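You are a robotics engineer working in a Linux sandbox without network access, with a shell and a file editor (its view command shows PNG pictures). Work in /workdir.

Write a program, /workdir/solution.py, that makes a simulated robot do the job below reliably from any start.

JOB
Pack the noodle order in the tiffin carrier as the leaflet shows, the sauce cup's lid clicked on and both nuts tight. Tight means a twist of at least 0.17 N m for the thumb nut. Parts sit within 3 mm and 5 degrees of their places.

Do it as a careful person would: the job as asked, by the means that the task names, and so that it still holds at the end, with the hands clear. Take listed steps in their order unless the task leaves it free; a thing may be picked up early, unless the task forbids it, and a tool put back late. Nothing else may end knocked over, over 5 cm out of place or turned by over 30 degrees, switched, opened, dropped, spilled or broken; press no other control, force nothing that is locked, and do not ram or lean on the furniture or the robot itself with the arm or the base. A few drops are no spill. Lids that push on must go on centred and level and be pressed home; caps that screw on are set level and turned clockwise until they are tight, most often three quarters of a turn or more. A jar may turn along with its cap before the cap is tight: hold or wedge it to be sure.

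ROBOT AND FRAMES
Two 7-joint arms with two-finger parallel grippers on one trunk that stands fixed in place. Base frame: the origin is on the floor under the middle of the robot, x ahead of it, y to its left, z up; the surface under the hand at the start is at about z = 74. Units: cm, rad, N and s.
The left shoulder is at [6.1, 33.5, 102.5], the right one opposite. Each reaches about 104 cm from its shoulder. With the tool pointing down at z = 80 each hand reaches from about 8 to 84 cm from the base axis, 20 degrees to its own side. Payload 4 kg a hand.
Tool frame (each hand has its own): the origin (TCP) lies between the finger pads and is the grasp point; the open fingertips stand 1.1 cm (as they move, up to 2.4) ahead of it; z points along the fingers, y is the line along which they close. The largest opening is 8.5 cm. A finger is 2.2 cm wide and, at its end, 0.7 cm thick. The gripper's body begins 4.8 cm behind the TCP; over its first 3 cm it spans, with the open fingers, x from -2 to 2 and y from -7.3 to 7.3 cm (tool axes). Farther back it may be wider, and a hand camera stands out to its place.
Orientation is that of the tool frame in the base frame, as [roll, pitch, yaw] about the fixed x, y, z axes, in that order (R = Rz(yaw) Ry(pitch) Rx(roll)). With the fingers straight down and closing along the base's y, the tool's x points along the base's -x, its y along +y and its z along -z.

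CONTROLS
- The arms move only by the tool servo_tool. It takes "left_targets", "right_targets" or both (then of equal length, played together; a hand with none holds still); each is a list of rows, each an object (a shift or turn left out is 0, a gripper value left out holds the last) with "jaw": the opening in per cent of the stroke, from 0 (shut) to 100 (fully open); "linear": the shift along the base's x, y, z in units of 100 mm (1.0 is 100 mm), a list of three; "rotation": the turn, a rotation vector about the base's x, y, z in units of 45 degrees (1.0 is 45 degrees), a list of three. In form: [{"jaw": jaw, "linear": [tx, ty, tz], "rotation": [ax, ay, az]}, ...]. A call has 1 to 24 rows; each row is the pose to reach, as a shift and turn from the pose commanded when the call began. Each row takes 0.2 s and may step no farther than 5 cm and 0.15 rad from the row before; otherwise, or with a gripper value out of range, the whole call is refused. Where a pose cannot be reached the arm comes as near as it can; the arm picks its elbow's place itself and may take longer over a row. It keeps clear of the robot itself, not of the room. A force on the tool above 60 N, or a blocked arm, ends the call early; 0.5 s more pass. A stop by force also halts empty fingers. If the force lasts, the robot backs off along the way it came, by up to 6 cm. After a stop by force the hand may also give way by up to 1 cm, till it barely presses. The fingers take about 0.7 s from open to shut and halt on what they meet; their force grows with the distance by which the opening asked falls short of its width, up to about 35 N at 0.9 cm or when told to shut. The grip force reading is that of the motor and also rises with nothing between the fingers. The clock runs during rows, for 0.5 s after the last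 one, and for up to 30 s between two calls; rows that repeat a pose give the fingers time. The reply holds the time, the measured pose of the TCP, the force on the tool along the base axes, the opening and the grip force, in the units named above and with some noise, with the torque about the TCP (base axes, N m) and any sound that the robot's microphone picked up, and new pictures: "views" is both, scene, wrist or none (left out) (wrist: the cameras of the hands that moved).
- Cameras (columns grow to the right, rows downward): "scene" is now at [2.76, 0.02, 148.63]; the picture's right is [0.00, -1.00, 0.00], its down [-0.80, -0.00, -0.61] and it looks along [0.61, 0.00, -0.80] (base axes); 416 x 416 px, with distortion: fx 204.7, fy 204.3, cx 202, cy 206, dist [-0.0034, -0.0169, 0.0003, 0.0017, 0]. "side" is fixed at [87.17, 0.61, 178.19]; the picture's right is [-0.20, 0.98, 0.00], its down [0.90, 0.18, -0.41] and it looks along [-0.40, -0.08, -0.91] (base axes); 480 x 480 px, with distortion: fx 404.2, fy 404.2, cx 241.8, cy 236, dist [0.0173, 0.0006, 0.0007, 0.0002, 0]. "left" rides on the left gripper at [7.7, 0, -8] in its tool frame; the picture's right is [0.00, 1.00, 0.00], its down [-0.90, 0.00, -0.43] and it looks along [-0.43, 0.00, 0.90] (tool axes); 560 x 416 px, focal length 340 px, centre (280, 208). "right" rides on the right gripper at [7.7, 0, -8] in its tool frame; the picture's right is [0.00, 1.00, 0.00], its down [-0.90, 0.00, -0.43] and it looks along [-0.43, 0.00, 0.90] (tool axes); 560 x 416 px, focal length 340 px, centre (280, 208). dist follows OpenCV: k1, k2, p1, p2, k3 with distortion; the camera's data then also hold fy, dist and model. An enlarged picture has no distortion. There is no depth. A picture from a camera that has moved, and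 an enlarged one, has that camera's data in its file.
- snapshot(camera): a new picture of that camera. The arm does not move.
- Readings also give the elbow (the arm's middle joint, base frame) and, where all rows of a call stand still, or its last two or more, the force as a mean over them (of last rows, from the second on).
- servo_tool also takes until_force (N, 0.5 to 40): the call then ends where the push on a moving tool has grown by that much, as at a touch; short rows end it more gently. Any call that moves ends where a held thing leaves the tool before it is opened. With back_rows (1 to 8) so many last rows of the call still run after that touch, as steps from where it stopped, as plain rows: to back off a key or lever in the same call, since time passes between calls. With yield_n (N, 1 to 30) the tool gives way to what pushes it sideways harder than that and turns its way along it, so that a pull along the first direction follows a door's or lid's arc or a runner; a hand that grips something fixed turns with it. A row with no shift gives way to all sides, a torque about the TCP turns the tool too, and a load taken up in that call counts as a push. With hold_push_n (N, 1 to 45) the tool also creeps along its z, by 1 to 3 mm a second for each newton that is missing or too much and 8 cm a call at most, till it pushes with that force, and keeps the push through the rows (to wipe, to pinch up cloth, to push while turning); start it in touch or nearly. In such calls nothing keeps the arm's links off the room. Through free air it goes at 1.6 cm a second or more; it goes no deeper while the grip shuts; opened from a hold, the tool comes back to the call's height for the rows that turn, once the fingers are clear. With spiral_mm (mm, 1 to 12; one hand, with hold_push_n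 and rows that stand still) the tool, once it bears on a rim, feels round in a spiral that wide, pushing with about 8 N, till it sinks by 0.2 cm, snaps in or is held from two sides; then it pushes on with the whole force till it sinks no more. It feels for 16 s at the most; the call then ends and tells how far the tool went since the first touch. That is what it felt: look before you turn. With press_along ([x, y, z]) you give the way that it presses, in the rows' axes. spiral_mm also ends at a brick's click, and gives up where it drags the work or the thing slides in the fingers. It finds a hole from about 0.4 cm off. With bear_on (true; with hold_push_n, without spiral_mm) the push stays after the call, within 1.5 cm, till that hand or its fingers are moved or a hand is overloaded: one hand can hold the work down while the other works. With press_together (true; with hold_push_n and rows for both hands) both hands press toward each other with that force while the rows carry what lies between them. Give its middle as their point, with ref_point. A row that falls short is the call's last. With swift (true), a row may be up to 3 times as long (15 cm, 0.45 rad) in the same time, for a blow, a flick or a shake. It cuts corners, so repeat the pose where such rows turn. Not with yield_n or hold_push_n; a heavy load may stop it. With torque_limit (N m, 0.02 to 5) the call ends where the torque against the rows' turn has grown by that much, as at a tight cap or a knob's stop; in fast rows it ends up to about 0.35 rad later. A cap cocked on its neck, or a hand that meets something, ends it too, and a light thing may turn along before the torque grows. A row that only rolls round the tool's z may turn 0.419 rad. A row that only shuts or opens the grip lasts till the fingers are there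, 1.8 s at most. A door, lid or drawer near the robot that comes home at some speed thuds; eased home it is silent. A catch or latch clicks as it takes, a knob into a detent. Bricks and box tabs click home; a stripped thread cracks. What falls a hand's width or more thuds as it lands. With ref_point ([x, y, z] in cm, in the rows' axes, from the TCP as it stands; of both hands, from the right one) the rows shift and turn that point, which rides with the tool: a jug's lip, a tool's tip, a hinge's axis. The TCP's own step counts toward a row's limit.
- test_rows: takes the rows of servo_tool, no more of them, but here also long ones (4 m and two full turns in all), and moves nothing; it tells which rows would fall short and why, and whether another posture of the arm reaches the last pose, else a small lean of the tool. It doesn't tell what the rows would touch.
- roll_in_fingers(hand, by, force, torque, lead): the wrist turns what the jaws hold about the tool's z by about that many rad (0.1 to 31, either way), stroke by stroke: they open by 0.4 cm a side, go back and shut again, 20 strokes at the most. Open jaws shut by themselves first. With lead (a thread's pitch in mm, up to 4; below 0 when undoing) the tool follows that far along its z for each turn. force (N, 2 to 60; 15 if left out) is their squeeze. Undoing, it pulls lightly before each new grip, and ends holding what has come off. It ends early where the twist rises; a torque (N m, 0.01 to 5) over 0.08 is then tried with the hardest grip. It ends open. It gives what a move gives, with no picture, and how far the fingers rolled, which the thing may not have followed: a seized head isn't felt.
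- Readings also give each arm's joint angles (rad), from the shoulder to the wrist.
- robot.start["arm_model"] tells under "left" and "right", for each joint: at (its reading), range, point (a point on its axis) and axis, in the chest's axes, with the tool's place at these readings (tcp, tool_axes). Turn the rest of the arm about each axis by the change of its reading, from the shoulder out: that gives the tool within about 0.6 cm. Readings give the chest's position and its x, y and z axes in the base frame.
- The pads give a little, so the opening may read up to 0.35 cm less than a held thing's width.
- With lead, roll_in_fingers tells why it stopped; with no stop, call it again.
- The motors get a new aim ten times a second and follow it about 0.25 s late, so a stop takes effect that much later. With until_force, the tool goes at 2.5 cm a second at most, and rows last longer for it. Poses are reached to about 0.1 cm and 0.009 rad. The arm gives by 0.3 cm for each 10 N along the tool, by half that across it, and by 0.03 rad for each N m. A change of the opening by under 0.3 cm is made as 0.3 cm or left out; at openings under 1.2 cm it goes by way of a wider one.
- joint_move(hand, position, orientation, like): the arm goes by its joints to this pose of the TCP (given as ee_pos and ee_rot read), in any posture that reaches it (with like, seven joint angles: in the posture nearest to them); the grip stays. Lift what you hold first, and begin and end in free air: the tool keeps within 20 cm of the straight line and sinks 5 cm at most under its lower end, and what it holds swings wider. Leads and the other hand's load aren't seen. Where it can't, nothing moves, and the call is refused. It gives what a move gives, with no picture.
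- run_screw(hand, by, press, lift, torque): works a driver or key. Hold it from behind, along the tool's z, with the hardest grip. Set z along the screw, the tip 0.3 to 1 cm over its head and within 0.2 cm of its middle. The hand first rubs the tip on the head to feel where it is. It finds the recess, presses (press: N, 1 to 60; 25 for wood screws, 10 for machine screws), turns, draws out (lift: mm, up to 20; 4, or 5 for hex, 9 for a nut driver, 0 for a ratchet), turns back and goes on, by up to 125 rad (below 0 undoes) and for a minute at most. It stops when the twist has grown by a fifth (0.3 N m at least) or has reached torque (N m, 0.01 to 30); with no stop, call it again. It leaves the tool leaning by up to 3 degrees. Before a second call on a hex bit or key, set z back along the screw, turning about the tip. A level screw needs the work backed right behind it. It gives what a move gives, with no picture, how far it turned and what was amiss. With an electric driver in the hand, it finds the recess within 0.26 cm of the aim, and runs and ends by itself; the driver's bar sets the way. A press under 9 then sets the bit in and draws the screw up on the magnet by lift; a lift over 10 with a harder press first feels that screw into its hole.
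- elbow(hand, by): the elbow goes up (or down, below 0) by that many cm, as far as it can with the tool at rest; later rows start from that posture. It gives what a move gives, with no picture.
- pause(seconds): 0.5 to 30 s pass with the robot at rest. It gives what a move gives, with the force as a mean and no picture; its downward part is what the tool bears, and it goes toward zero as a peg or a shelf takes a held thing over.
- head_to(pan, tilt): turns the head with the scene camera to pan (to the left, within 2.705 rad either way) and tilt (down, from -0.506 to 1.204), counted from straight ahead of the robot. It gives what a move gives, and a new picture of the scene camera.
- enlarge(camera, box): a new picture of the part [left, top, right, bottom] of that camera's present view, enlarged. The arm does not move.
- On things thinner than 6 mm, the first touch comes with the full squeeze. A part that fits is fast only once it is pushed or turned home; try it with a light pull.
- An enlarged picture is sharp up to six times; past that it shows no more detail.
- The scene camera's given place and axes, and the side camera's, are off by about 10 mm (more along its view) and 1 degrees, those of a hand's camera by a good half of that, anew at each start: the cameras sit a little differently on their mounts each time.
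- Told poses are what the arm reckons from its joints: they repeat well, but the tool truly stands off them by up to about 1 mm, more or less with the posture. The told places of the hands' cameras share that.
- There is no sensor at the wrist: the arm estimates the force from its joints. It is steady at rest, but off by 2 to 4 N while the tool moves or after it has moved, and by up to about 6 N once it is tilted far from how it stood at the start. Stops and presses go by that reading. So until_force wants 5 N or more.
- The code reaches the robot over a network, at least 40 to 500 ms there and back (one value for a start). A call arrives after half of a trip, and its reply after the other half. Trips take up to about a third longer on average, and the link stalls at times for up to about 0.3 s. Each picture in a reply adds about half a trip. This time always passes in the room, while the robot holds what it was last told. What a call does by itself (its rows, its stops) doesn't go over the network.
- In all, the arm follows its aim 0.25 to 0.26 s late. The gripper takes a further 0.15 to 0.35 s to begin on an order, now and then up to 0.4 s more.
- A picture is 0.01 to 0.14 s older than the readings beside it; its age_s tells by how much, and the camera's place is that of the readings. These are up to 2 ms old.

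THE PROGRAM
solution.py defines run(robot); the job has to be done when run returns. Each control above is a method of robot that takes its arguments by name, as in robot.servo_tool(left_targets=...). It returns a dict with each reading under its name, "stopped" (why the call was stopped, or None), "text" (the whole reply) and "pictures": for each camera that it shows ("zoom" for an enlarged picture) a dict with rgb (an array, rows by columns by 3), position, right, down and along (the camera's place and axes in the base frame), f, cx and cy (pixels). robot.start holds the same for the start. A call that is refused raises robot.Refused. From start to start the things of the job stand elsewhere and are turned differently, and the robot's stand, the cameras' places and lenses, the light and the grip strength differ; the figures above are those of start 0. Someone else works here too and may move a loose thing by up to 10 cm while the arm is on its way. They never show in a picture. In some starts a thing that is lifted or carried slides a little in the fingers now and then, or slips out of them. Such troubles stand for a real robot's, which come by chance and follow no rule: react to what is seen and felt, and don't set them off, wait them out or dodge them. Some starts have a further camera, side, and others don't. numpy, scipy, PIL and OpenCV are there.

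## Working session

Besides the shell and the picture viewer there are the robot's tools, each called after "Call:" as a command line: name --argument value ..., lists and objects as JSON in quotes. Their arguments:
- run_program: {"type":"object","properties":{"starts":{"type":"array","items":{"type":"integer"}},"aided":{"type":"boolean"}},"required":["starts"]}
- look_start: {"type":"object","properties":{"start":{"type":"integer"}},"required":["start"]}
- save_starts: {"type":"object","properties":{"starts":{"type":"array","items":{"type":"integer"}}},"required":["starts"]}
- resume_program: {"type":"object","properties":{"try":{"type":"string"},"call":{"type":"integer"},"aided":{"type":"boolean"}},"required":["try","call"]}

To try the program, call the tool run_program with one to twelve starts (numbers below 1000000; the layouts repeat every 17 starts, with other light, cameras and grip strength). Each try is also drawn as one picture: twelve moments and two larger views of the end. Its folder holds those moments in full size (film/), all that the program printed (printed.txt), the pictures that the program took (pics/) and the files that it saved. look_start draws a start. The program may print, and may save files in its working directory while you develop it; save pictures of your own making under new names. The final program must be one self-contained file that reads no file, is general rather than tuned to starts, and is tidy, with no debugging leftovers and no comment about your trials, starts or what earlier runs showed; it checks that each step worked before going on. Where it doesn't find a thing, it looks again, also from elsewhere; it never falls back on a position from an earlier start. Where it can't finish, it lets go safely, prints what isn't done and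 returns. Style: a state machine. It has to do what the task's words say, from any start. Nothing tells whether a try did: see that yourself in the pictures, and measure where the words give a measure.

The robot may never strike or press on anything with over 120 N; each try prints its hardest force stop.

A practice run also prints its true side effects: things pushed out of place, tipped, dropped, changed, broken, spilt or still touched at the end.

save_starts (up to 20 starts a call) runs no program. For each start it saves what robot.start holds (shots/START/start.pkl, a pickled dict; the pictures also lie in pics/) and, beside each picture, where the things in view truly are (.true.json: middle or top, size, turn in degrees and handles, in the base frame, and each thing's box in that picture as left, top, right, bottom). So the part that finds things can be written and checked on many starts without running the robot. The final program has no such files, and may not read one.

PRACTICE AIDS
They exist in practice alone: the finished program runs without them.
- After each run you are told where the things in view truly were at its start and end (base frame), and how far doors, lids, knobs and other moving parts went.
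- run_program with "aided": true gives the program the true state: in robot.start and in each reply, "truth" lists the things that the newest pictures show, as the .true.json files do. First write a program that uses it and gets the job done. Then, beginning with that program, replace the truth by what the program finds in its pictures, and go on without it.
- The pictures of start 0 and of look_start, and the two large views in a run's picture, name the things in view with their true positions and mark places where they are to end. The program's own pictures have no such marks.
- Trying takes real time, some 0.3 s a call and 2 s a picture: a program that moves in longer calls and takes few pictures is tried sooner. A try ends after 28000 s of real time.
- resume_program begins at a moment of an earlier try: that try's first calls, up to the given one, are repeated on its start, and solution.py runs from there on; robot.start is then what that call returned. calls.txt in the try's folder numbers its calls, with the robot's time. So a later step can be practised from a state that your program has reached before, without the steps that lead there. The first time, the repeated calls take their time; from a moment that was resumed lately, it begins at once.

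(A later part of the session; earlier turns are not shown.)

View /workdir/runs/045_start105/film.png

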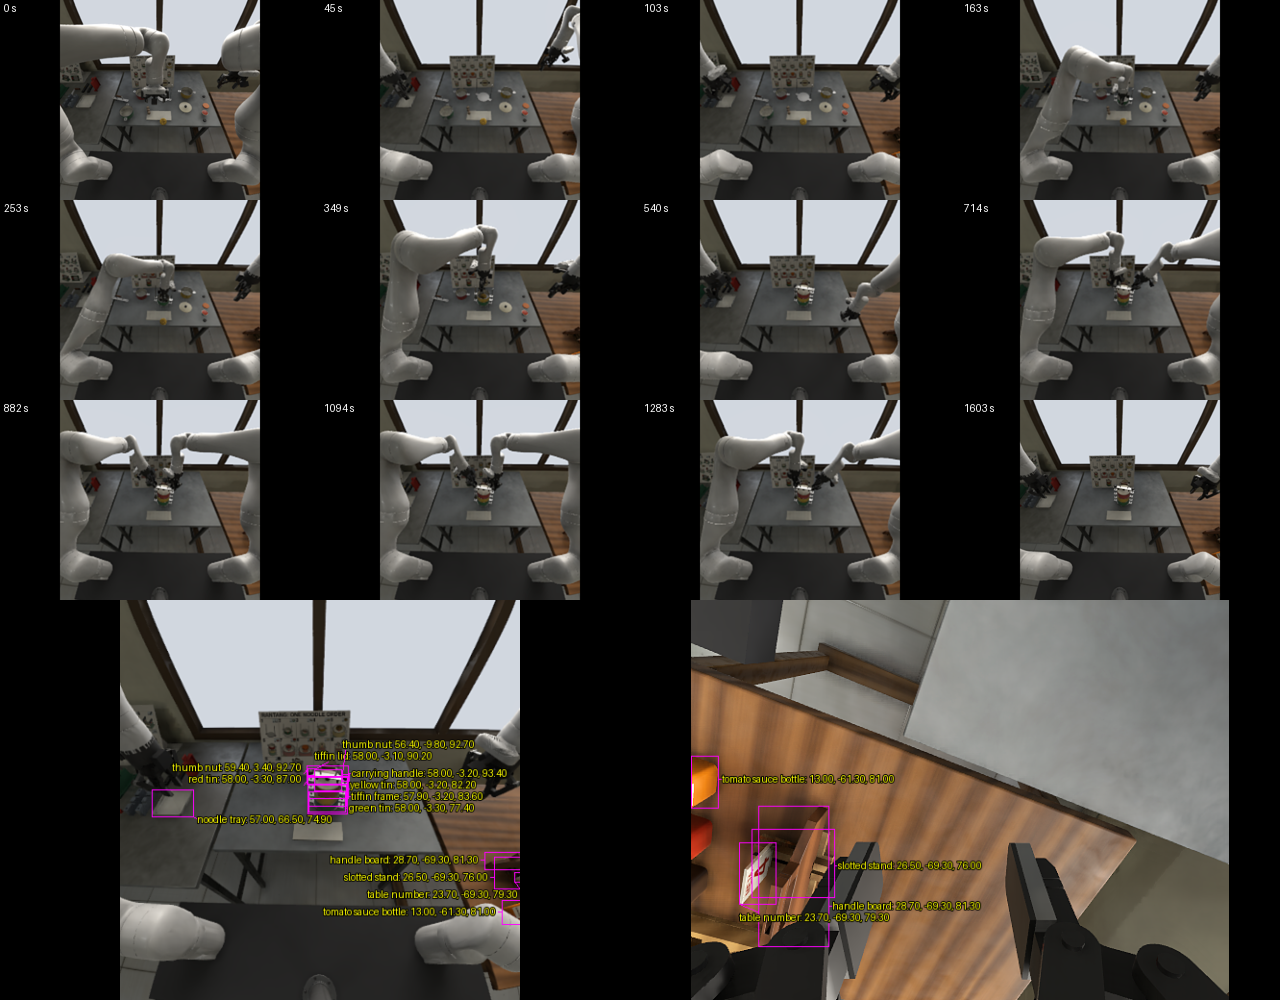

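```bash
cd /workdir/runs/045_start105; ls; ls pics | wc -l; ls pics | head -8; head -5 calls.txt | cut -c1-250; grep -n -i "left the tool\|thud\|heard\|snap\b" calls.txt | cut -c1-250 | head -20; ls film
```

```text
calls.txt
film
film.png
pics
printed.txt
solution.py
524
000_left.json
000_left.png
000_right.json
000_right.png
000_scene.json
000_scene.png
000_side.json
000_side.png
1 5.2 s servo_tool
2 10.2 s servo_tool
3 12.7 s servo_tool
4 13.8 s elbow
5 16.2 s servo_tool
00_0s.png
01_45s.png
02_103s.png
03_163s.png
04_253s.png
05_349s.png
06_540s.png
07_714s.png
08_882s.png
09_1094s.png
10_1283s.png
11_1603s.png
```

```bash
cd /workdir/runs/045_start105; cat ../../dev/mont.py; ls pics | grep png | tr '\n' ' ' | cut -c1-2600; echo; awk '$2>240 && $2<350' calls.txt | tr '\n' ';' | sed 's/ s / /g; s/servo_tool/sv/g' | cut -c1-1500; cat pics/100_*.json 2>/dev/null | head -30
```

```text
import sys,cv2,numpy as np
# mont.py out cols scale rot files...
out,cols,scale,rot=sys.argv[1],int(sys.argv[2]),float(sys.argv[3]),int(sys.argv[4])
ims=[]
for f in sys.argv[5:]:
    i=cv2.imread(f)
    if rot: i=i[::-1,::-1].copy()
    i=cv2.resize(i,None,fx=scale,fy=scale,interpolation=cv2.INTER_AREA if scale<1 else cv2.INTER_CUBIC)
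    cv2.putText(i,f.split('/')[-1][:-4],(3,14),0,0.45,(0,255,255),1)
    ims.append(i)
h=max(i.shape[0] for i in ims);w=max(i.shape[1] for i in ims)
rows=(len(ims)+cols-1)//cols
M=np.zeros((rows*h,cols*w,3),np.uint8)
for k,i in enumerate(ims):
    M[k//cols*h:k//cols*h+i.shape[0],k%cols*w:k%cols*w+i.shape[1]]=i
cv2.imwrite(out,M)
000_left.png 000_right.png 000_scene.png 000_side.png 009_zoom.png 011_zoom.png 012_zoom.png 015_zoom.png 017_zoom.png 018_zoom.png 020_left.png 024_left.png 026_left.png 029_left.png 034_right.png 038_right.png 040_right.png 042_right.png 045_zoom.png 047_zoom.png 050_zoom.png 054_zoom.png 058_zoom.png 060_zoom.png 063_zoom.png 065_zoom.png 069_zoom.png 083_right.png 086_right.png 091_left.png 092_zoom.png 093_zoom.png 096_zoom.png 103_zoom.png 104_left.png 106_zoom.png 108_zoom.png 112_zoom.png 116_zoom.png 119_left.png 120_zoom.png 122_zoom.png 133_zoom.png 134_left.png 143_left.png 144_zoom.png 146_zoom.png 157_zoom.png 158_left.png 165_zoom.png 184_zoom.png 188_right.png 189_zoom.png 190_zoom.png 193_zoom.png 199_zoom.png 200_right.png 203_zoom.png 205_zoom.png 208_zoom.png 212_zoom.png 215_right.png 216_zoom.png 218_zoom.png 225_zoom.png 226_right.png 235_zoom.png 239_left.png 240_zoom.png 241_zoom.png 243_zoom.png 249_zoom.png 250_left.png 252_zoom.png 254_zoom.png 258_zoom.png 262_zoom.png 265_right.png 266_zoom.png 268_zoom.png 276_zoom.png 277_right.png 283_zoom.png 285_right.png 286_zoom.png 289_zoom.png 296_zoom.png 297_right.png 303_zoom.png 310_zoom.png 312_right.png 313_zoom.png 315_zoom.png 321_zoom.png 322_right.png 329_zoom.png 332_left.png 333_zoom.png 334_zoom.png 336_zoom.png 343_zoom.png 344_left.png 346_zoom.png 348_zoom.png 351_zoom.png 355_zoom.png 358_right.png 359_zoom.png 362_zoom.png 368_zoom.png 369_right.png 376_zoom.png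 378_right.png 379_zoom.png 381_zoom.png 388_zoom.png 389_right.png 395_zoom.png 399_left.png 400_zoom.png 402_zoom.png 405_zoom.png 409_zoom.png 411_zoom.png 414_zoom.png 416_zoom.png 420_zoom.png 422_zoom.png 425_zoom.png 427_zoom.png 430_zoom.png 432_zoom.png 436_zoom.png 438_zoom.png 441_zoom.png 443_zoom.png 447_zoom.png 449_zoom.png 452_zoom.png 454_zoom.png 457_zoom.png 459_zoom.png 463_zoom.png 465_zoom.png 468_zoom.png 470_zoom.png 473_zoom.png 475_zoom.png 479_zoom.png 481_zoom.png 484_zoom.png 486_zoom.png 489_zoom.png 491_zoom.png 495_zoom.png 497_zoom.png 500_zoom.png 502_zoom.png 505_zoom.png 507_zoom.png 510_zoom.png 513_zoom.png 523_right.png 524_zoom.png 526_zoom.png 528_zoom.png 532_zoom.png 535_zoom.png 538_zoom.png 540_zoom.png 543_zoom.png 545_zoom.png 548_zoom.png 550_zoom.png 554_zoom.png 556_zoom.png 559_zoom.png 561_zoom.png 564_zoom.png 566_zoom.png 569_zoom.png 571_zoom.png 575_zoom.png 577_zoom.png 580_zoom.png 582_zoom.png 585_zoom.png 587_zoom.png 590_zoom.png 592_zoom.png 596_zoom.png 598_zoom.png 601_zoom.png 603_zoom.png 606_zoom.png 608_zoom.png 611_zoom.png 613_zoom.png 616

135 241.8 sv;136 241.9 enlarge;137 243.3 sv;138 245.3 sv;139 247.4 sv;140 249.4 sv;141 250.8 sv;142 253.3 sv;143 254.7 sv;144 257.0 sv;145 258.4 sv;146 260.9 sv;147 262.3 sv;148 263.3 sv;149 264.4 sv;150 266.2 sv;151 267.5 sv;152 270.1 sv;153 270.3 enlarge;154 274.1 sv;155 277.6 sv;156 281.0 sv;157 281.1 snapshot;158 281.4 enlarge;159 281.7 enlarge;160 284.8 sv;161 284.9 enlarge;162 286.1 sv;163 288.5 sv;164 290.6 sv;165 291.8 sv;166 295.2 sv;167 295.4 enlarge;168 295.7 snapshot;169 297.2 sv;170 297.4 enlarge;171 299.1 sv;172 299.2 enlarge;173 303.4 sv;174 304.7 sv;175 304.9 enlarge;176 307.3 sv;177 308.6 sv;178 310.6 sv;179 310.8 enlarge;180 314.1 sv;181 314.3 snapshot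;182 314.6 enlarge;183 317.6 sv;184 317.8 enlarge;185 318.9 sv;186 320.6 sv;187 323.1 sv;188 324.5 sv;189 325.8 sv;190 328.8 sv;191 328.9 enlarge;192 329.2 snapshot;193 331.2 sv;194 332.9 sv;195 334.0 pause;196 335.2 pause;197 337.0 sv;198 338.2 sv;199 340.3 sv;200 340.4 enlarge;201 343.9 sv;202 349.1 sv;203 349.3 snapshot;204 349.6 enlarge;205 349.8 enlarge;
```

```bash
cd /workdir/runs/045_start105/pics; python3 ../../../dev/mont.py /tmp/m.png 4 0.5 0 215_right.png 216_zoom.png 218_zoom.png 225_zoom.png 226_right.png 235_zoom.png 239_left.png 240_zoom.png 250_left.png 252_zoom.png 254_zoom.png 258_zoom.png 262_zoom.png 283_zoom.png 303_zoom.png 310_zoom.png; python3 -c "
import cv2;print(cv2.imread('/tmp/m.png').shape)"
```

```text
(832, 1120, 3)
```

View /tmp/m.png

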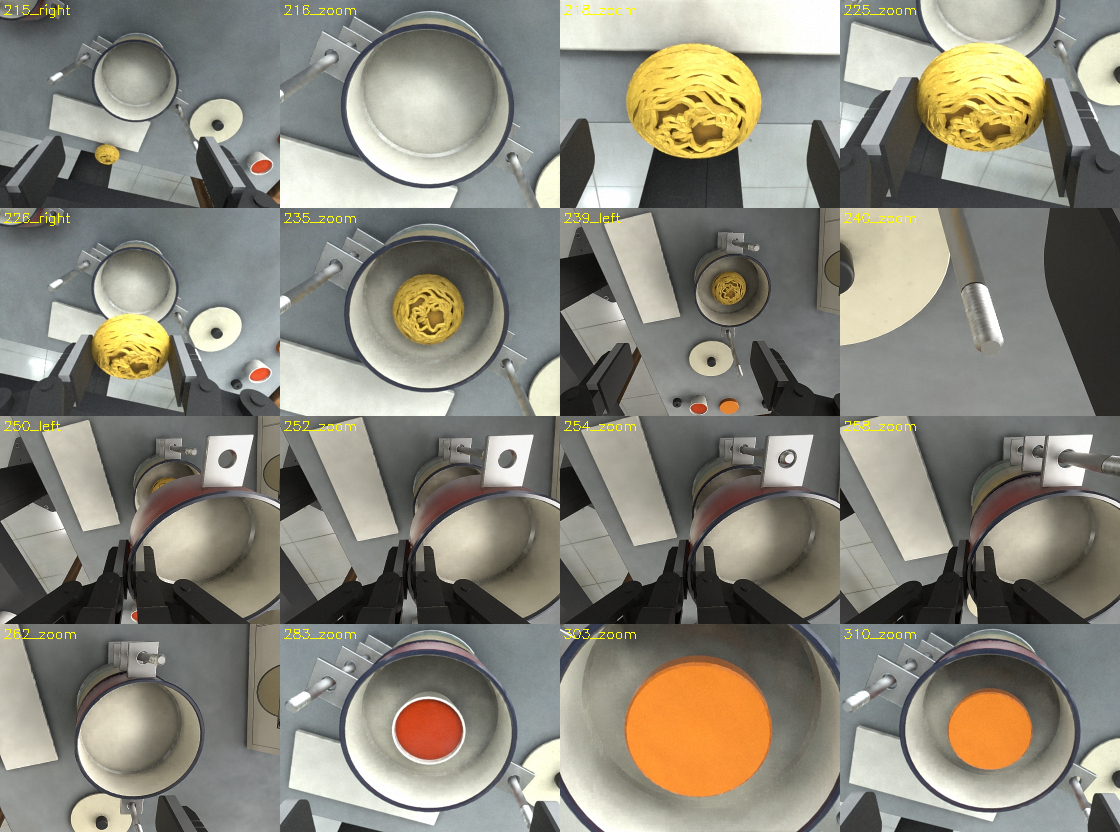

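```bash
cd /workdir; cp solution.py dev/solution_045_final.py; cp -r dev/src dev/src_045; md5sum solution.py runs/045_start103/solution.py
```

```text
3791491ac7abf37a2ca257db14e0a8bf  solution.py
3791491ac7abf37a2ca257db14e0a8bf  runs/045_start103/solution.py
```

Call:
run_program --starts '[113,114,115,116,117,118,119,130,132,134]' --aided false

```text
start 113: the program ran to its end; ended at 1542 s after 677 calls; force stops 0; side effects: none; picture: runs/046_start113/film.png
truly, at the start (base frame, cm): tiffin frame middle [59.6, -2.5, 83.6], turned 25.0 degrees; green tin middle [48.6, 21.4, 76.6], turned 149.0 degrees; yellow tin middle [60.4, -24.4, 76.6], turned -102.0 degrees; red tin middle [74.2, 28.1, 76.6], turned 17.0 degrees; meatball skewer middle [44.7, -10.1, 76.1], turned 97.0 degrees; noodle nest middle [37.0, -12.3, 76.0], turned -16.0 degrees; chilli sauce cup middle [43.0, -40.7, 75.4], turned 111.0 degrees; tiffin lid middle [44.5, -26.1, 75.2], turned 9.0 degrees; carrying handle middle [53.9, 42.0, 77.5], turned 141.0 degrees; cup lid middle [57.2, -39.3, 74.5], turned -146.0 degrees; thumb nut middle [50.1, -40.5, 74.7], turned 64.0 degrees; thumb nut middle [77.0, -28.2, 74.7], turned 173.0 degrees; serving board middle [42.3, -3.1, 74.4], turned -90.0 degrees; leaflet middle [85.9, -3.5, 87.3], turned -87.0 degrees; handle board middle [28.7, -69.3, 81.3], turned -90.0 degrees
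truly, at the end (base frame, cm): tiffin frame middle [57.8, -1.0, 83.6], turned 88.0 degrees; green tin middle [57.8, -1.0, 77.4], turned -92.0 degrees; yellow tin middle [57.8, -1.0, 82.2], turned -92.0 degrees; red tin middle [57.9, -1.1, 87.0], turned 88.0 degrees; meatball skewer middle [57.8, -1.0, 76.8], turned 88.0 degrees; noodle nest middle [57.8, -0.9, 81.7], turned -16.0 degrees; chilli sauce cup middle [57.9, -1.1, 86.5], turned 135.0 degrees; tiffin lid middle [58.0, -1.2, 90.2], turned 7.0 degrees; carrying handle middle [57.8, -1.0, 93.4], turned -92.0 degrees; cup lid middle [57.9, -1.1, 87.8], turned -117.0 degrees; thumb nut middle [58.0, 5.8, 92.7], turned 126.0 degrees; thumb nut middle [57.5, -7.8, 92.7], turned 57.0 degrees; handle board middle [28.7, -69.3, 81.3], turned -90.0 degrees; table number middle [23.7, -69.3, 79.3], turned -90.0 degrees; tomato sauce bottle middle [13.0, -61.3, 81.0], turned -90.0 degrees; slotted stand middle [26.5, -69.3, 76.0], turned -90.0 degrees
SET_IN: a part slipped out of the right hand
TAKE: the second nut is not where it was
The order is packed and both nuts are tight.

start 114: the program ran to its end; ended at 1356 s after 675 calls; force stops 0; side effects: none; picture: runs/046_start114/film.png
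truly, at the start (base frame, cm): tiffin frame middle [65.3, -11.1, 83.6], turned 20.0 degrees; green tin middle [50.8, 12.5, 76.6], turned -149.0 degrees; yellow tin middle [67.2, -29.4, 76.6], turned -93.0 degrees; red tin middle [68.8, 12.3, 76.6], turned 84.0 degrees; meatball skewer middle [48.5, -10.7, 76.1], turned -7.0 degrees; noodle nest middle [58.0, -42.0, 75.4], turned 85.0 degrees; chilli sauce cup middle [68.8, -45.5, 75.4], turned -99.0 degrees; tiffin lid middle [49.5, -30.7, 75.2], turned -104.0 degrees; carrying handle middle [83.0, 26.2, 77.5], turned -173.0 degrees; cup lid middle [48.5, -45.0, 74.5], turned 14.0 degrees; thumb nut middle [83.2, -48.3, 74.7], turned 48.0 degrees; thumb nut middle [85.5, -39.0, 74.7], turned -27.0 degrees; serving board middle [48.6, -8.2, 74.4], turned -94.0 degrees; handle board middle [33.7, -74.3, 81.3], turned -90.0 degrees
truly, at the end (base frame, cm): tiffin frame middle [62.6, -6.5, 83.6], turned 89.0 degrees; green tin middle [62.7, -6.4, 77.4], turned 89.0 degrees; yellow tin middle [62.7, -6.5, 82.2], turned -91.0 degrees; red tin middle [62.7, -6.5, 87.0], turned 88.0 degrees; meatball skewer middle [62.8, -6.5, 76.8], turned -91.0 degrees; noodle nest middle [62.7, -6.5, 81.7], turned 113.0 degrees; chilli sauce cup middle [62.8, -6.4, 86.5], turned -70.0 degrees; tiffin lid middle [62.8, -6.4, 90.2], turned -106.0 degrees; carrying handle middle [62.6, -6.5, 93.4], turned 88.0 degrees; cup lid middle [62.8, -6.4, 87.8], turned 42.0 degrees; thumb nut middle [62.5, -13.3, 92.7], turned 83.0 degrees; thumb nut middle [62.8, 0.3, 92.7], turned 10.0 degrees; tomato sauce bottle middle [18.0, -66.3, 81.0], turned -90.0 degrees; handle board middle [33.7, -74.3, 81.3], turned -90.0 degrees; noodle tray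 middle [62.0, 61.5, 74.9], turned -90.0 degrees; table number middle [28.7, -74.3, 79.3], turned -90.0 degrees
The order is packed and both nuts are tight.

start 115: the program ran to its end; ended at 1562 s after 779 calls; force stops 0; side effects: none; picture: runs/046_start115/film.png
truly, at the start (base frame, cm): tiffin frame middle [58.0, -5.7, 83.6], turned 87.0 degrees; green tin middle [43.8, 22.0, 76.6], turned 100.0 degrees; yellow tin middle [77.0, -36.4, 76.6], turned -136.0 degrees; red tin middle [60.7, 17.0, 76.6], turned 7.0 degrees; meatball skewer middle [42.8, -3.8, 76.1], turned -44.0 degrees; noodle nest middle [41.1, -13.0, 76.0], turned 171.0 degrees; chilli sauce cup middle [70.9, -16.1, 75.4], turned -95.0 degrees; tiffin lid middle [45.9, -31.2, 75.2], turned -49.0 degrees; carrying handle middle [62.5, 33.8, 77.5], turned 94.0 degrees; cup lid middle [61.1, -21.1, 74.5], turned -3.0 degrees; thumb nut middle [48.4, -42.0, 74.7], turned 81.0 degrees; thumb nut middle [71.9, -2.6, 74.7], turned 26.0 degrees; serving board middle [42.3, -2.1, 74.4], turned -96.0 degrees
truly, at the end (base frame, cm): tiffin frame middle [58.0, -5.7, 83.6], turned 87.0 degrees; green tin middle [58.0, -5.8, 77.4], turned -94.0 degrees; yellow tin middle [58.0, -5.7, 82.2], turned -93.0 degrees; red tin middle [57.9, -5.7, 87.0], turned -93.0 degrees; meatball skewer middle [58.0, -5.6, 76.8], turned 87.0 degrees; noodle nest middle [57.9, -5.7, 81.7], turned 167.0 degrees; chilli sauce cup middle [57.9, -5.6, 86.5], turned -132.0 degrees; tiffin lid middle [57.9, -5.9, 90.2], turned -50.0 degrees; carrying handle middle [58.0, -5.7, 93.4], turned -93.0 degrees; cup lid middle [57.9, -5.6, 87.8], turned 38.0 degrees; thumb nut middle [58.4,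 1.1, 92.7], turned 114.0 degrees; thumb nut middle [57.6, -12.5, 92.7], turned -63.0 degrees; handle board middle [28.7, -69.3, 81.3], turned -90.0 degrees; table number middle [23.7, -69.3, 79.3], turned -90.0 degrees; slotted stand middle [26.5, -69.3, 76.0], turned -90.0 degrees; noodle tray middle [57.0, 66.5, 74.9], turned -90.0 degrees
TAKE: a part slipped out of the right hand
TAKE: the yellow tin is not where it was
TAKE: a part slipped out of the right hand
SET_IN: a part slipped out of the right hand
The order is packed and both nuts are tight.

start 116: the program ran to its end; ended at 1474 s after 704 calls; force stops 0; side effects: none; picture: runs/046_start116/film.png
truly, at the start (base frame, cm): tiffin frame middle [61.4, -7.5, 83.6], turned -100.0 degrees; green tin middle [47.6, 18.9, 76.6], turned 82.0 degrees; yellow tin middle [62.0, -27.5, 76.6], turned 167.0 degrees; red tin middle [67.6, 30.2, 76.6], turned 179.0 degrees; meatball skewer middle [47.4, -1.2, 76.1], turned 171.0 degrees; noodle nest middle [65.2, 7.5, 75.4], turned 146.0 degrees; chilli sauce cup middle [41.0, -40.8, 75.4], turned -38.0 degrees; tiffin lid middle [44.2, -25.9, 75.2], turned -21.0 degrees; carrying handle middle [36.4, -1.0, 77.5], turned -90.0 degrees; cup lid middle [49.5, -39.8, 74.5], turned -71.0 degrees; thumb nut middle [64.9, -37.6, 74.7], turned 175.0 degrees; thumb nut middle [77.7, -41.8, 74.7], turned 32.0 degrees; serving board middle [44.0, -3.0, 74.4], turned -90.0 degrees; leaflet middle [84.5, 0.4, 87.3], turned -94.0 degrees
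truly, at the end (base frame, cm): tiffin frame middle [61.3, -7.4, 83.6], turned -102.0 degrees; green tin middle [61.4, -7.3, 77.4], turned 79.0 degrees; yellow tin middle [61.3, -7.4, 82.2], turned -101.0 degrees; red tin middle [61.2, -7.5, 87.0], turned -101.0 degrees; meatball skewer middle [61.3, -7.3, 76.8], turned -101.0 degrees; noodle nest middle [61.5, -7.3, 81.7], turned 76.0 degrees; chilli sauce cup middle [61.3, -7.5, 86.5], turned -19.0 degrees; tiffin lid middle [61.2, -7.5, 90.2], turned -3.0 degrees; carrying handle middle [61.3, -7.4, 93.4], turned 79.0 degrees; cup lid middle [61.3, -7.5, 87.7], turned -53.0 degrees; thumb nut middle [62.7, -0.8, 92.8], turned 119.0 degrees; thumb nut middle [60.0, -14.1, 92.6], turned -175.0 degrees; handle board middle [28.7, -69.3, 81.3], turned -90.0 degrees; table number middle [23.7, -69.3, 79.3], turned -90.0 degrees; slotted stand middle [26.5, -69.3, 76.0], turned -90.0 degrees; noodle tray middle [57.0, 66.5, 74.9], turned -90.0 degrees
TAKE: the noodle nest is not where it was
The order is packed and both nuts are tight.

start 117: the program ran to its end; ended at 1473 s after 729 calls; force stops 0; side effects: none; picture: runs/046_start117/film.png
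truly, at the start (base frame, cm): tiffin frame middle [62.0, -7.2, 83.6], turned 11.0 degrees; green tin middle [46.8, 17.8, 76.6], turned -24.0 degrees; yellow tin middle [61.7, -24.3, 76.6], turned -85.0 degrees; red tin middle [65.9, 11.0, 76.6], turned -87.0 degrees; meatball skewer middle [40.9, 1.6, 76.1], turned 159.0 degrees; noodle nest middle [42.1, -10.7, 76.2], turned -14.0 degrees; chilli sauce cup middle [61.2, -39.5, 75.4], turned -116.0 degrees; tiffin lid middle [46.9, -24.0, 75.2], turned -79.0 degrees; carrying handle middle [51.5, 32.6, 77.5], turned -165.0 degrees; cup lid middle [73.4, -40.5, 74.5], turned 115.0 degrees; thumb nut middle [72.9, -22.0, 74.7], turned -167.0 degrees; thumb nut middle [79.0, -27.1, 74.7], turned 166.0 degrees; serving board middle [44.9, -3.8, 74.4], turned -83.0 degrees
truly, at the end (base frame, cm): tiffin frame middle [57.6, -1.6, 83.6], turned 89.0 degrees; green tin middle [57.6, -1.7, 77.4], turned 89.0 degrees; yellow tin middle [57.6, -1.6, 82.2], turned 89.0 degrees; red tin middle [57.6, -1.7, 87.0], turned 89.0 degrees; meatball skewer middle [57.6, -1.7, 76.8], turned 88.0 degrees; noodle nest middle [57.7, -1.6, 81.7], turned 15.0 degrees; chilli sauce cup middle [57.7, -1.7, 86.5], turned -145.0 degrees; tiffin lid middle [57.6, -1.7, 90.2], turned -81.0 degrees; carrying handle middle [57.6, -1.7, 93.4], turned -91.0 degrees; cup lid middle [57.7, -1.7, 87.8], turned 143.0 degrees; thumb nut middle [57.5, -8.4, 92.7], turned 125.0 degrees; thumb nut middle [57.7, 5.2, 92.7], turned 139.0 degrees; handle board middle [28.7, -69.3, 81.3], turned -90.0 degrees; table number middle [23.7, -69.3, 79.3], turned -90.0 degrees; tomato sauce bottle middle [13.0, -61.3, 81.0], turned -90.0 degrees; slotted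 stand middle [26.5, -69.3, 76.0], turned -90.0 degrees
TAKE: the sauce cup is not where it was
The order is packed and both nuts are tight.

start 118: the program ran to its end; ended at 1613 s after 768 calls; force stops 0; side effects: none; picture: runs/046_start118/film.png
truly, at the start (base frame, cm): tiffin frame middle [68.0, -0.9, 83.6], turned -77.0 degrees; green tin middle [48.7, 20.5, 76.6], turned -101.0 degrees; yellow tin middle [69.1, -19.4, 76.6], turned 13.0 degrees; red tin middle [66.5, 20.6, 76.6], turned -70.0 degrees; meatball skewer middle [43.6, -1.6, 75.2], turned -80.0 degrees; noodle nest middle [53.9, -5.1, 76.2], turned -171.0 degrees; chilli sauce cup middle [48.2, -41.1, 75.4], turned 71.0 degrees; tiffin lid middle [52.5, -22.5, 75.2], turned -85.0 degrees; carrying handle middle [57.5, 34.7, 77.5], turned 16.0 degrees; cup lid middle [60.1, -34.7, 74.5], turned -70.0 degrees; thumb nut middle [61.9, -42.8, 74.7], turned -166.0 degrees; thumb nut middle [70.5, -34.7, 74.7], turned 45.0 degrees; serving board middle [51.6, -3.6, 74.4], turned -91.0 degrees
truly, at the end (base frame, cm): tiffin frame middle [63.1, 5.9, 83.6], turned -94.0 degrees; green tin middle [63.1, 5.9, 77.4], turned -95.0 degrees; yellow tin middle [63.1, 5.9, 82.2], turned 86.0 degrees; red tin middle [63.1, 5.9, 87.0], turned 86.0 degrees; meatball skewer middle [63.1, 5.9, 76.7], turned -95.0 degrees; noodle nest middle [63.1, 5.9, 81.7], turned -130.0 degrees; chilli sauce cup middle [63.0, 6.0, 86.5], turned 97.0 degrees; tiffin lid middle [63.0, 5.9, 90.2], turned -73.0 degrees; carrying handle middle [63.1, 5.9, 93.4], turned 86.0 degrees; cup lid middle [63.0, 5.9, 87.8], turned -88.0 degrees; thumb nut middle [62.6, -0.9, 92.7], turned 87.0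 degrees; thumb nut middle [63.6, 12.7, 92.7], turned 154.0 degrees; handle board middle [33.7, -69.3, 81.3], turned -90.0 degrees; tomato sauce bottle middle [18.0, -61.3, 81.0], turned -90.0 degrees; table number middle [28.7, -69.3, 79.3], turned -90.0 degrees; slotted stand middle [31.5, -69.3, 76.0], turned -90.0 degrees
SET_IN: a part slipped out of the right hand
SET_DOWN: a part slipped out of the right hand
The order is packed and both nuts are tight.

start 119: the program ran to its end; ended at 1555 s after 701 calls; force stops 0; side effects: none; picture: runs/046_start119/film.png
truly, at the start (base frame, cm): tiffin frame middle [63.9, -1.0, 83.6], turned -5.0 degrees; green tin middle [43.7, 23.7, 76.6], turned 50.0 degrees; yellow tin middle [64.1, -21.3, 76.6], turned -123.0 degrees; red tin middle [64.7, 21.4, 76.6], turned -98.0 degrees; meatball skewer middle [48.7, -4.6, 76.0], turned -5.0 degrees; noodle nest middle [41.9, -14.6, 75.9], turned 68.0 degrees; chilli sauce cup middle [48.4, -38.0, 75.4], turned -62.0 degrees; tiffin lid middle [46.7, -26.6, 75.2], turned 168.0 degrees; carrying handle middle [56.7, 38.2, 77.5], turned -167.0 degrees; cup lid middle [68.6, -40.5, 74.5], turned -67.0 degrees; thumb nut middle [40.1, -41.5, 74.7], turned 150.0 degrees; thumb nut middle [50.9, -45.3, 74.7], turned -58.0 degrees; serving board middle [44.0, -3.0, 74.4], turned -90.0 degrees
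truly, at the end (base frame, cm): tiffin frame middle [57.6, 3.2, 83.6], turned 104.0 degrees; green tin middle [57.6, 3.2, 77.4], turned -75.0 degrees; yellow tin middle [57.6, 3.3, 82.2], turned 104.0 degrees; red tin middle [57.6, 3.2, 87.0], turned -75.0 degrees; meatball skewer middle [57.6, 3.2, 76.8], turned -75.0 degrees; noodle nest middle [57.6, 3.3, 81.7], turned -23.0 degrees; chilli sauce cup middle [57.7, 3.3, 86.5], turned -48.0 degrees; tiffin lid middle [57.7, 3.1, 90.2], turned 152.0 degrees; carrying handle middle [57.6, 3.2, 93.4], turned 104.0 degrees; cup lid middle [57.7, 3.3, 87.8], turned -82.0 degrees; thumb nut middle [59.2, -3.4, 92.7], turned 73.0 degrees; thumb nut middle [55.9, 9.8, 92.7], turned -124.0 degrees; handle board middle [28.7, -69.3, 81.3], turned -90.0 degrees; table number middle [23.7, -69.3, 79.3], turned -90.0 degrees; tomato sauce bottle middle [13.0, -61.3, 81.0], turned -90.0 degrees; slotted stand middle [26.5, -69.3, 76.0], turned -90.0 degrees
TAKE: a part slipped out of the left hand
TAKE: the red tin is not where it was
The order is packed and both nuts are tight.

start 130: the program ran to its end; ended at 1655 s after 787 calls; force stops 0; side effects: none; picture: runs/046_start130/film.png
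truly, at the start (base frame, cm): tiffin frame middle [59.6, -2.5, 83.6], turned 25.0 degrees; green tin middle [48.6, 21.4, 76.6], turned 149.0 degrees; yellow tin middle [60.4, -24.4, 76.6], turned -102.0 degrees; red tin middle [74.2, 28.1, 76.6], turned 17.0 degrees; meatball skewer middle [44.7, -10.1, 76.1], turned 97.0 degrees; noodle nest middle [36.9, -12.3, 76.0], turned -16.0 degrees; chilli sauce cup middle [43.0, -40.7, 75.4], turned 111.0 degrees; tiffin lid middle [44.5, -26.1, 75.2], turned 9.0 degrees; carrying handle middle [53.9, 41.9, 77.5], turned 141.0 degrees; cup lid middle [57.2, -39.3, 74.5], turned -146.0 degrees; thumb nut middle [50.1, -40.5, 74.7], turned 64.0 degrees; thumb nut middle [77.0, -28.2, 74.7], turned 173.0 degrees; serving board middle [42.3, -3.1, 74.4], turned -90.0 degrees; leaflet middle [85.9, -3.5, 87.3], turned -87.0 degrees
truly, at the end (base frame, cm): tiffin frame middle [58.0, -1.1, 83.6], turned 86.0 degrees; green tin middle [58.0, -1.1, 77.4], turned -94.0 degrees; yellow tin middle [58.0, -1.0, 82.2], turned -94.0 degrees; red tin middle [58.0, -1.1, 87.0], turned 87.0 degrees; meatball skewer middle [58.0, -1.2, 76.8], turned 85.0 degrees; noodle nest middle [57.9, -1.0, 81.7], turned -18.0 degrees; chilli sauce cup middle [57.9, -1.1, 86.5], turned 138.0 degrees; tiffin lid middle [58.0, -1.1, 90.2], turned 6.0 degrees; carrying handle middle [58.0, -1.0, 93.4], turned -93.0 degrees; cup lid middle [57.9, -1.1, 87.7], turned -179.0 degrees; thumb nut middle [57.6, -7.8, 92.6], turned 153.0 degrees; thumb nut middle [58.5, 5.7, 92.8], turned 47.0 degrees; handle board middle [28.7, -69.3, 81.3], turned -90.0 degrees; table number middle [23.7, -69.3, 79.3], turned -90.0 degrees; tomato sauce bottle middle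 [13.0, -61.3, 81.0], turned -90.0 degrees; slotted stand middle [26.5, -69.3, 76.0], turned -90.0 degrees
SET_IN: a part slipped out of the right hand
THREAD: the handle is stuck above its seat
THREAD: the handle is stuck above its seat
The order is packed and both nuts are tight.

start 132: the program ran to its end; ended at 1720 s after 806 calls; force stops 0; side effects: none; picture: runs/046_start132/film.png
truly, at the start (base frame, cm): tiffin frame middle [58.0, -5.7, 83.6], turned 87.0 degrees; green tin middle [43.8, 22.0, 76.6], turned 100.0 degrees; yellow tin middle [77.0, -36.4, 76.6], turned -136.0 degrees; red tin middle [60.7, 17.0, 76.6], turned 7.0 degrees; meatball skewer middle [42.8, -3.8, 76.1], turned -44.0 degrees; noodle nest middle [41.1, -13.0, 76.0], turned 171.0 degrees; chilli sauce cup middle [70.9, -16.1, 75.4], turned -95.0 degrees; tiffin lid middle [45.9, -31.2, 75.2], turned -49.0 degrees; carrying handle middle [62.5, 33.8, 77.5], turned 94.0 degrees; cup lid middle [61.1, -21.1, 74.5], turned -3.0 degrees; thumb nut middle [48.4, -42.0, 74.7], turned 81.0 degrees; thumb nut middle [71.9, -2.6, 74.7], turned 26.0 degrees; serving board middle [42.3, -2.1, 74.4], turned -96.0 degrees
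truly, at the end (base frame, cm): tiffin frame middle [58.3, -5.4, 83.6], turned 86.0 degrees; green tin middle [58.3, -5.5, 77.4], turned -94.0 degrees; yellow tin middle [58.4, -5.3, 82.2], turned -94.0 degrees; red tin middle [58.4, -5.4, 87.0], turned 86.0 degrees; meatball skewer middle [58.3, -5.5, 76.8], turned -93.0 degrees; noodle nest middle [58.4, -5.3, 81.7], turned -160.0 degrees; chilli sauce cup middle [58.5, -5.4, 86.5], turned -106.0 degrees; tiffin lid middle [58.4, -5.4, 90.2], turned -48.0 degrees; carrying handle middle [58.3, -5.5, 93.4], turned -93.0 degrees; cup lid middle [58.5, -5.4, 87.8], turned -22.0 degrees; thumb nut middle [58.7, 1.4, 92.8], turned -93.0 degrees; thumb nut middle [57.8, -12.2, 92.6], turned 127.0 degrees; handle board middle [28.7, -69.3, 81.3], turned -90.0 degrees; table number middle [23.7, -69.3, 79.3], turned -90.0 degrees; tomato sauce bottle middle [13.0, -61.3, 81.0], turned -90.0 degrees; slotted stand middle [26.5, -69.3, 76.0], turned -90.0 degrees
SET_IN: the noodle nest does not go down to its seat
SET_DOWN: a part slipped out of the right hand
THREAD: a part slipped out of the left hand
SET_IN: a part slipped out of the right hand
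TAKE: a part slipped out of the right hand
SET_ON: a part slipped out of the right hand
The order is packed and both nuts are tight.

start 134: the program ran to its end; ended at 1680 s after 769 calls; force stops 0; side effects: none; picture: runs/046_start134/film.png
truly, at the start (base frame, cm): tiffin frame middle [62.0, -7.2, 83.6], turned 11.0 degrees; green tin middle [46.8, 17.8, 76.6], turned -24.0 degrees; yellow tin middle [61.7, -24.3, 76.6], turned -85.0 degrees; red tin middle [65.9, 11.0, 76.6], turned -87.0 degrees; meatball skewer middle [40.9, 1.6, 76.1], turned 159.0 degrees; noodle nest middle [42.1, -10.7, 76.2], turned -14.0 degrees; chilli sauce cup middle [61.2, -39.5, 75.4], turned -116.0 degrees; tiffin lid middle [46.9, -24.0, 75.2], turned -79.0 degrees; carrying handle middle [51.5, 32.6, 77.5], turned -165.0 degrees; cup lid middle [73.4, -40.5, 74.5], turned 115.0 degrees; thumb nut middle [72.9, -22.0, 74.7], turned -167.0 degrees; thumb nut middle [79.0, -27.1, 74.7], turned 166.0 degrees; serving board middle [44.9, -3.8, 74.4], turned -83.0 degrees
truly, at the end (base frame, cm): tiffin frame middle [57.9, -1.8, 83.6], turned 88.0 degrees; green tin middle [57.9, -1.8, 77.4], turned 88.0 degrees; yellow tin middle [57.9, -1.8, 82.2], turned 88.0 degrees; red tin middle [57.9, -1.9, 87.0], turned 88.0 degrees; meatball skewer middle [57.8, -1.9, 76.8], turned 88.0 degrees; noodle nest middle [58.0, -1.8, 81.7], turned 14.0 degrees; chilli sauce cup middle [57.9, -1.8, 86.5], turned -87.0 degrees; tiffin lid middle [57.9, -1.9, 90.2], turned 11.0 degrees; carrying handle middle [57.9, -1.8, 93.4], turned 88.0 degrees; cup lid middle [58.0, -1.8, 87.8], turned 143.0 degrees; thumb nut middle [57.6, -8.6, 92.7], turned 103.0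 degrees; thumb nut middle [58.1, 5.0, 92.7], turned 139.0 degrees; handle board middle [28.7, -69.3, 81.3], turned -90.0 degrees; table number middle [23.7, -69.3, 79.3], turned -90.0 degrees; slotted stand middle [26.5, -69.3, 76.0], turned -90.0 degrees; noodle tray middle [57.0, 66.5, 74.9], turned -90.0 degrees
TAKE: a part slipped out of the right hand
SET_IN: a part slipped out of the right hand
THREAD: the handle is stuck above its seat
The order is packed and both nuts are tight.
```

View /workdir/runs/046_start132/film.png

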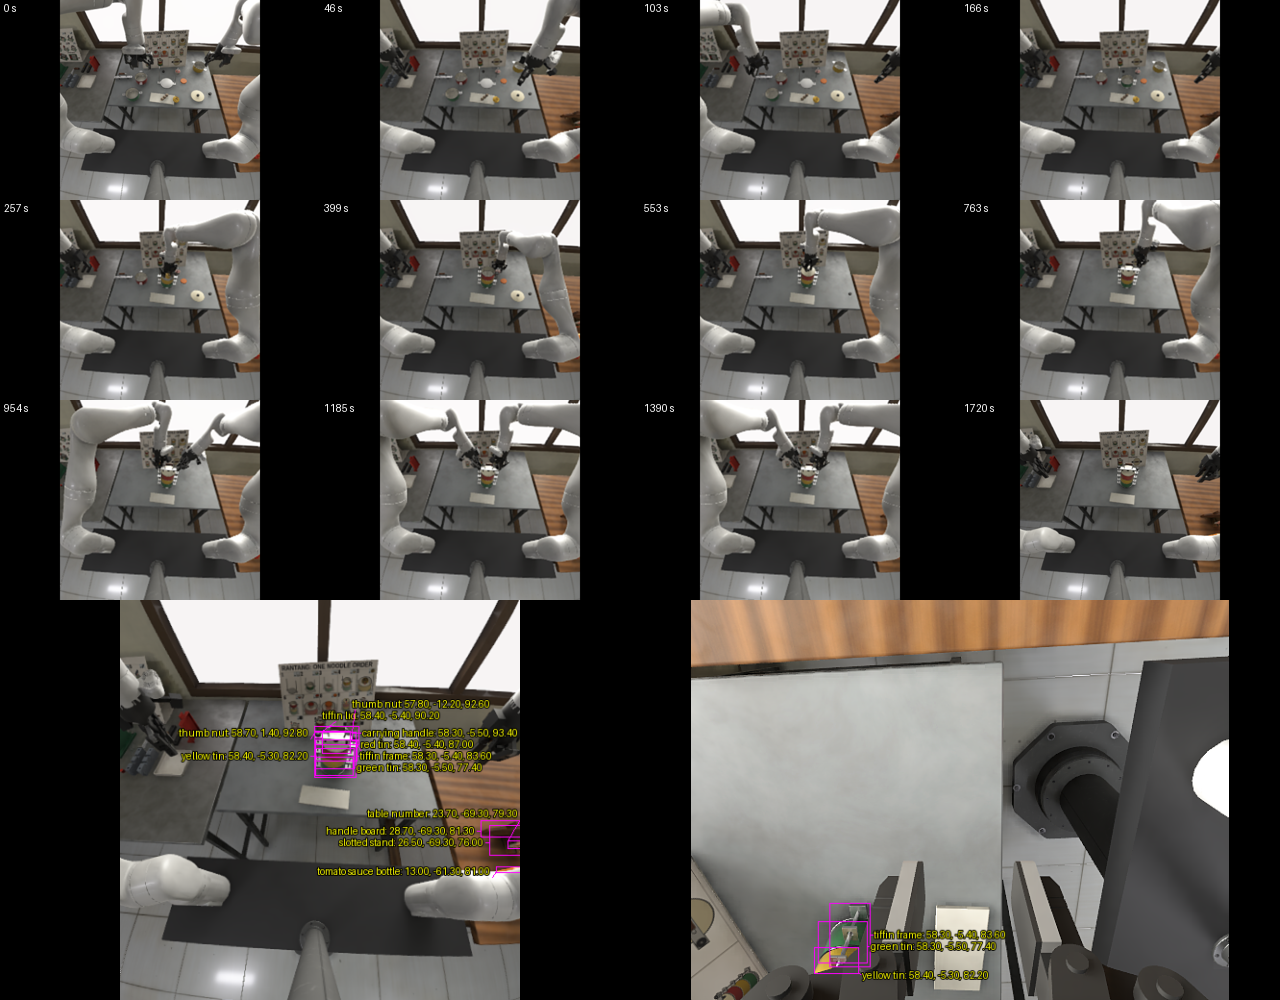

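```bash
cd /workdir; md5sum solution.py runs/046_start132/solution.py; python3 - <<'E'
import glob,cv2,numpy as np
tiles=[]
for r in sorted(glob.glob('runs/04[56]_start*')):
    f=sorted(glob.glob(r+'/film/11_*.png'))[0]; i=cv2.imread(f); h,w=i.shape[:2]
    i=cv2.resize(i[int(.27*h):int(.67*h),int(.27*w):int(.77*w)],(280,224),interpolation=cv2.INTER_CUBIC)
    cv2.putText(i,r[-3:],(3,16),0,0.55,(0,255,255),2); tiles.append(i)
cv2.imwrite('/tmp/ends.png',np.vstack([np.hstack(tiles[k:k+5]) for k in range(0,20,5)]))
E
echo "tries with a slip:"; grep -l "slipped\|slid" runs/04[56]_start*/printed.txt | wc -l; cat runs/04[56]_start*/printed.txt | sed -E 's/^[A-Z_]+: //' | sort | uniq -c | sort -rn; grep -l "stuck" runs/04[56]_start*/printed.txt
```

```text
3791491ac7abf37a2ca257db14e0a8bf  solution.py
3791491ac7abf37a2ca257db14e0a8bf  runs/046_start132/solution.py
tries with a slip:
8
     20 The order is packed and both nuts are tight.
     14 a part slipped out of the right hand
      3 the handle is stuck above its seat
      2 a part slipped out of the left hand
      1 the yellow tin is not where it was
      1 the skewer is not where it was
      1 the skewer has slid too far in the fingers
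      1 the second nut is not where it was
      1 the sauce cup is not where it was
      1 the red tin is not where it was
      1 the noodle nest is not where it was
      1 the noodle nest does not go down to its seat
runs/046_start130/printed.txt
runs/046_start134/printed.txt
```

View /tmp/ends.png

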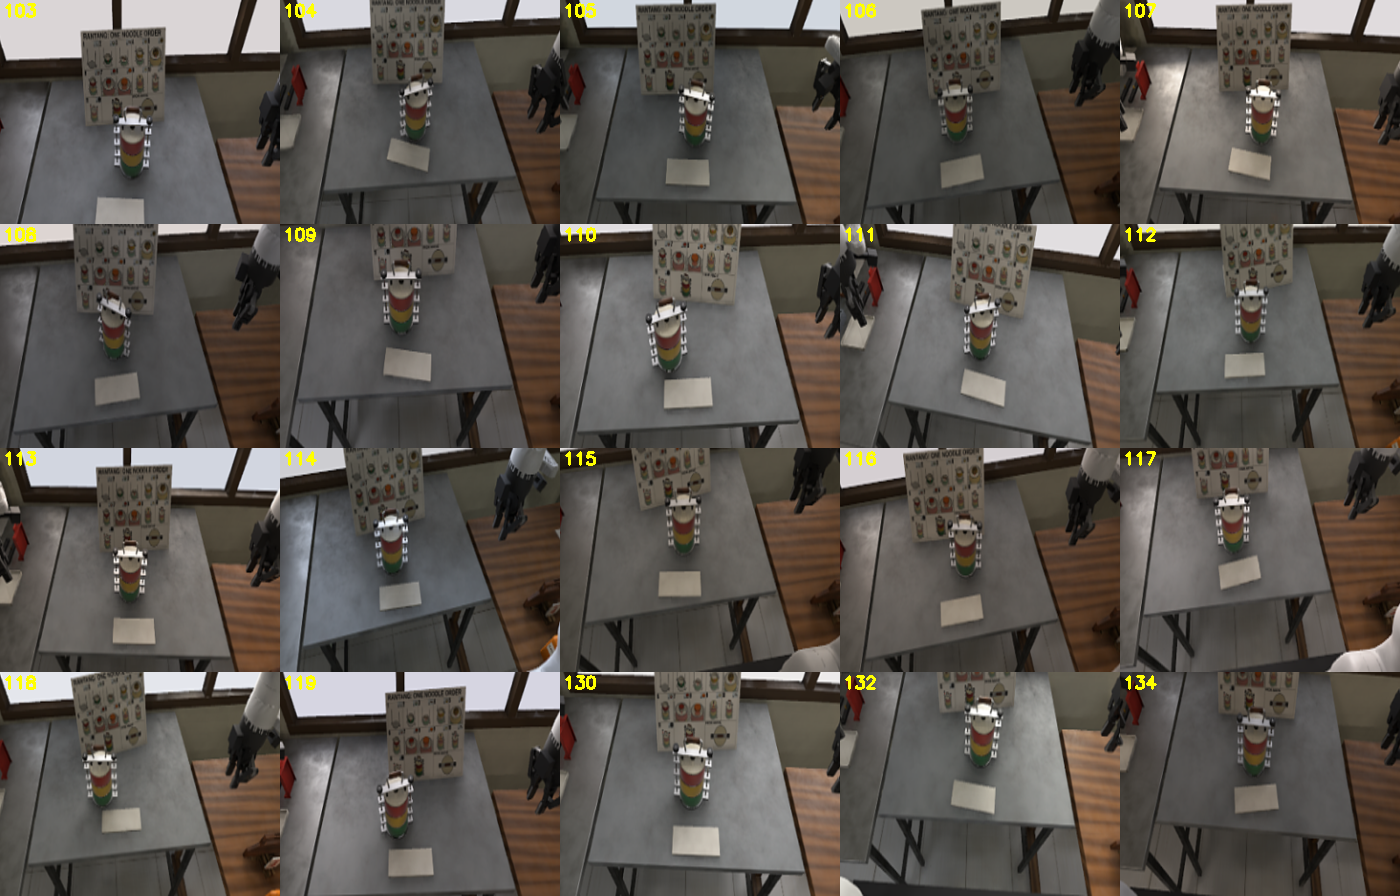

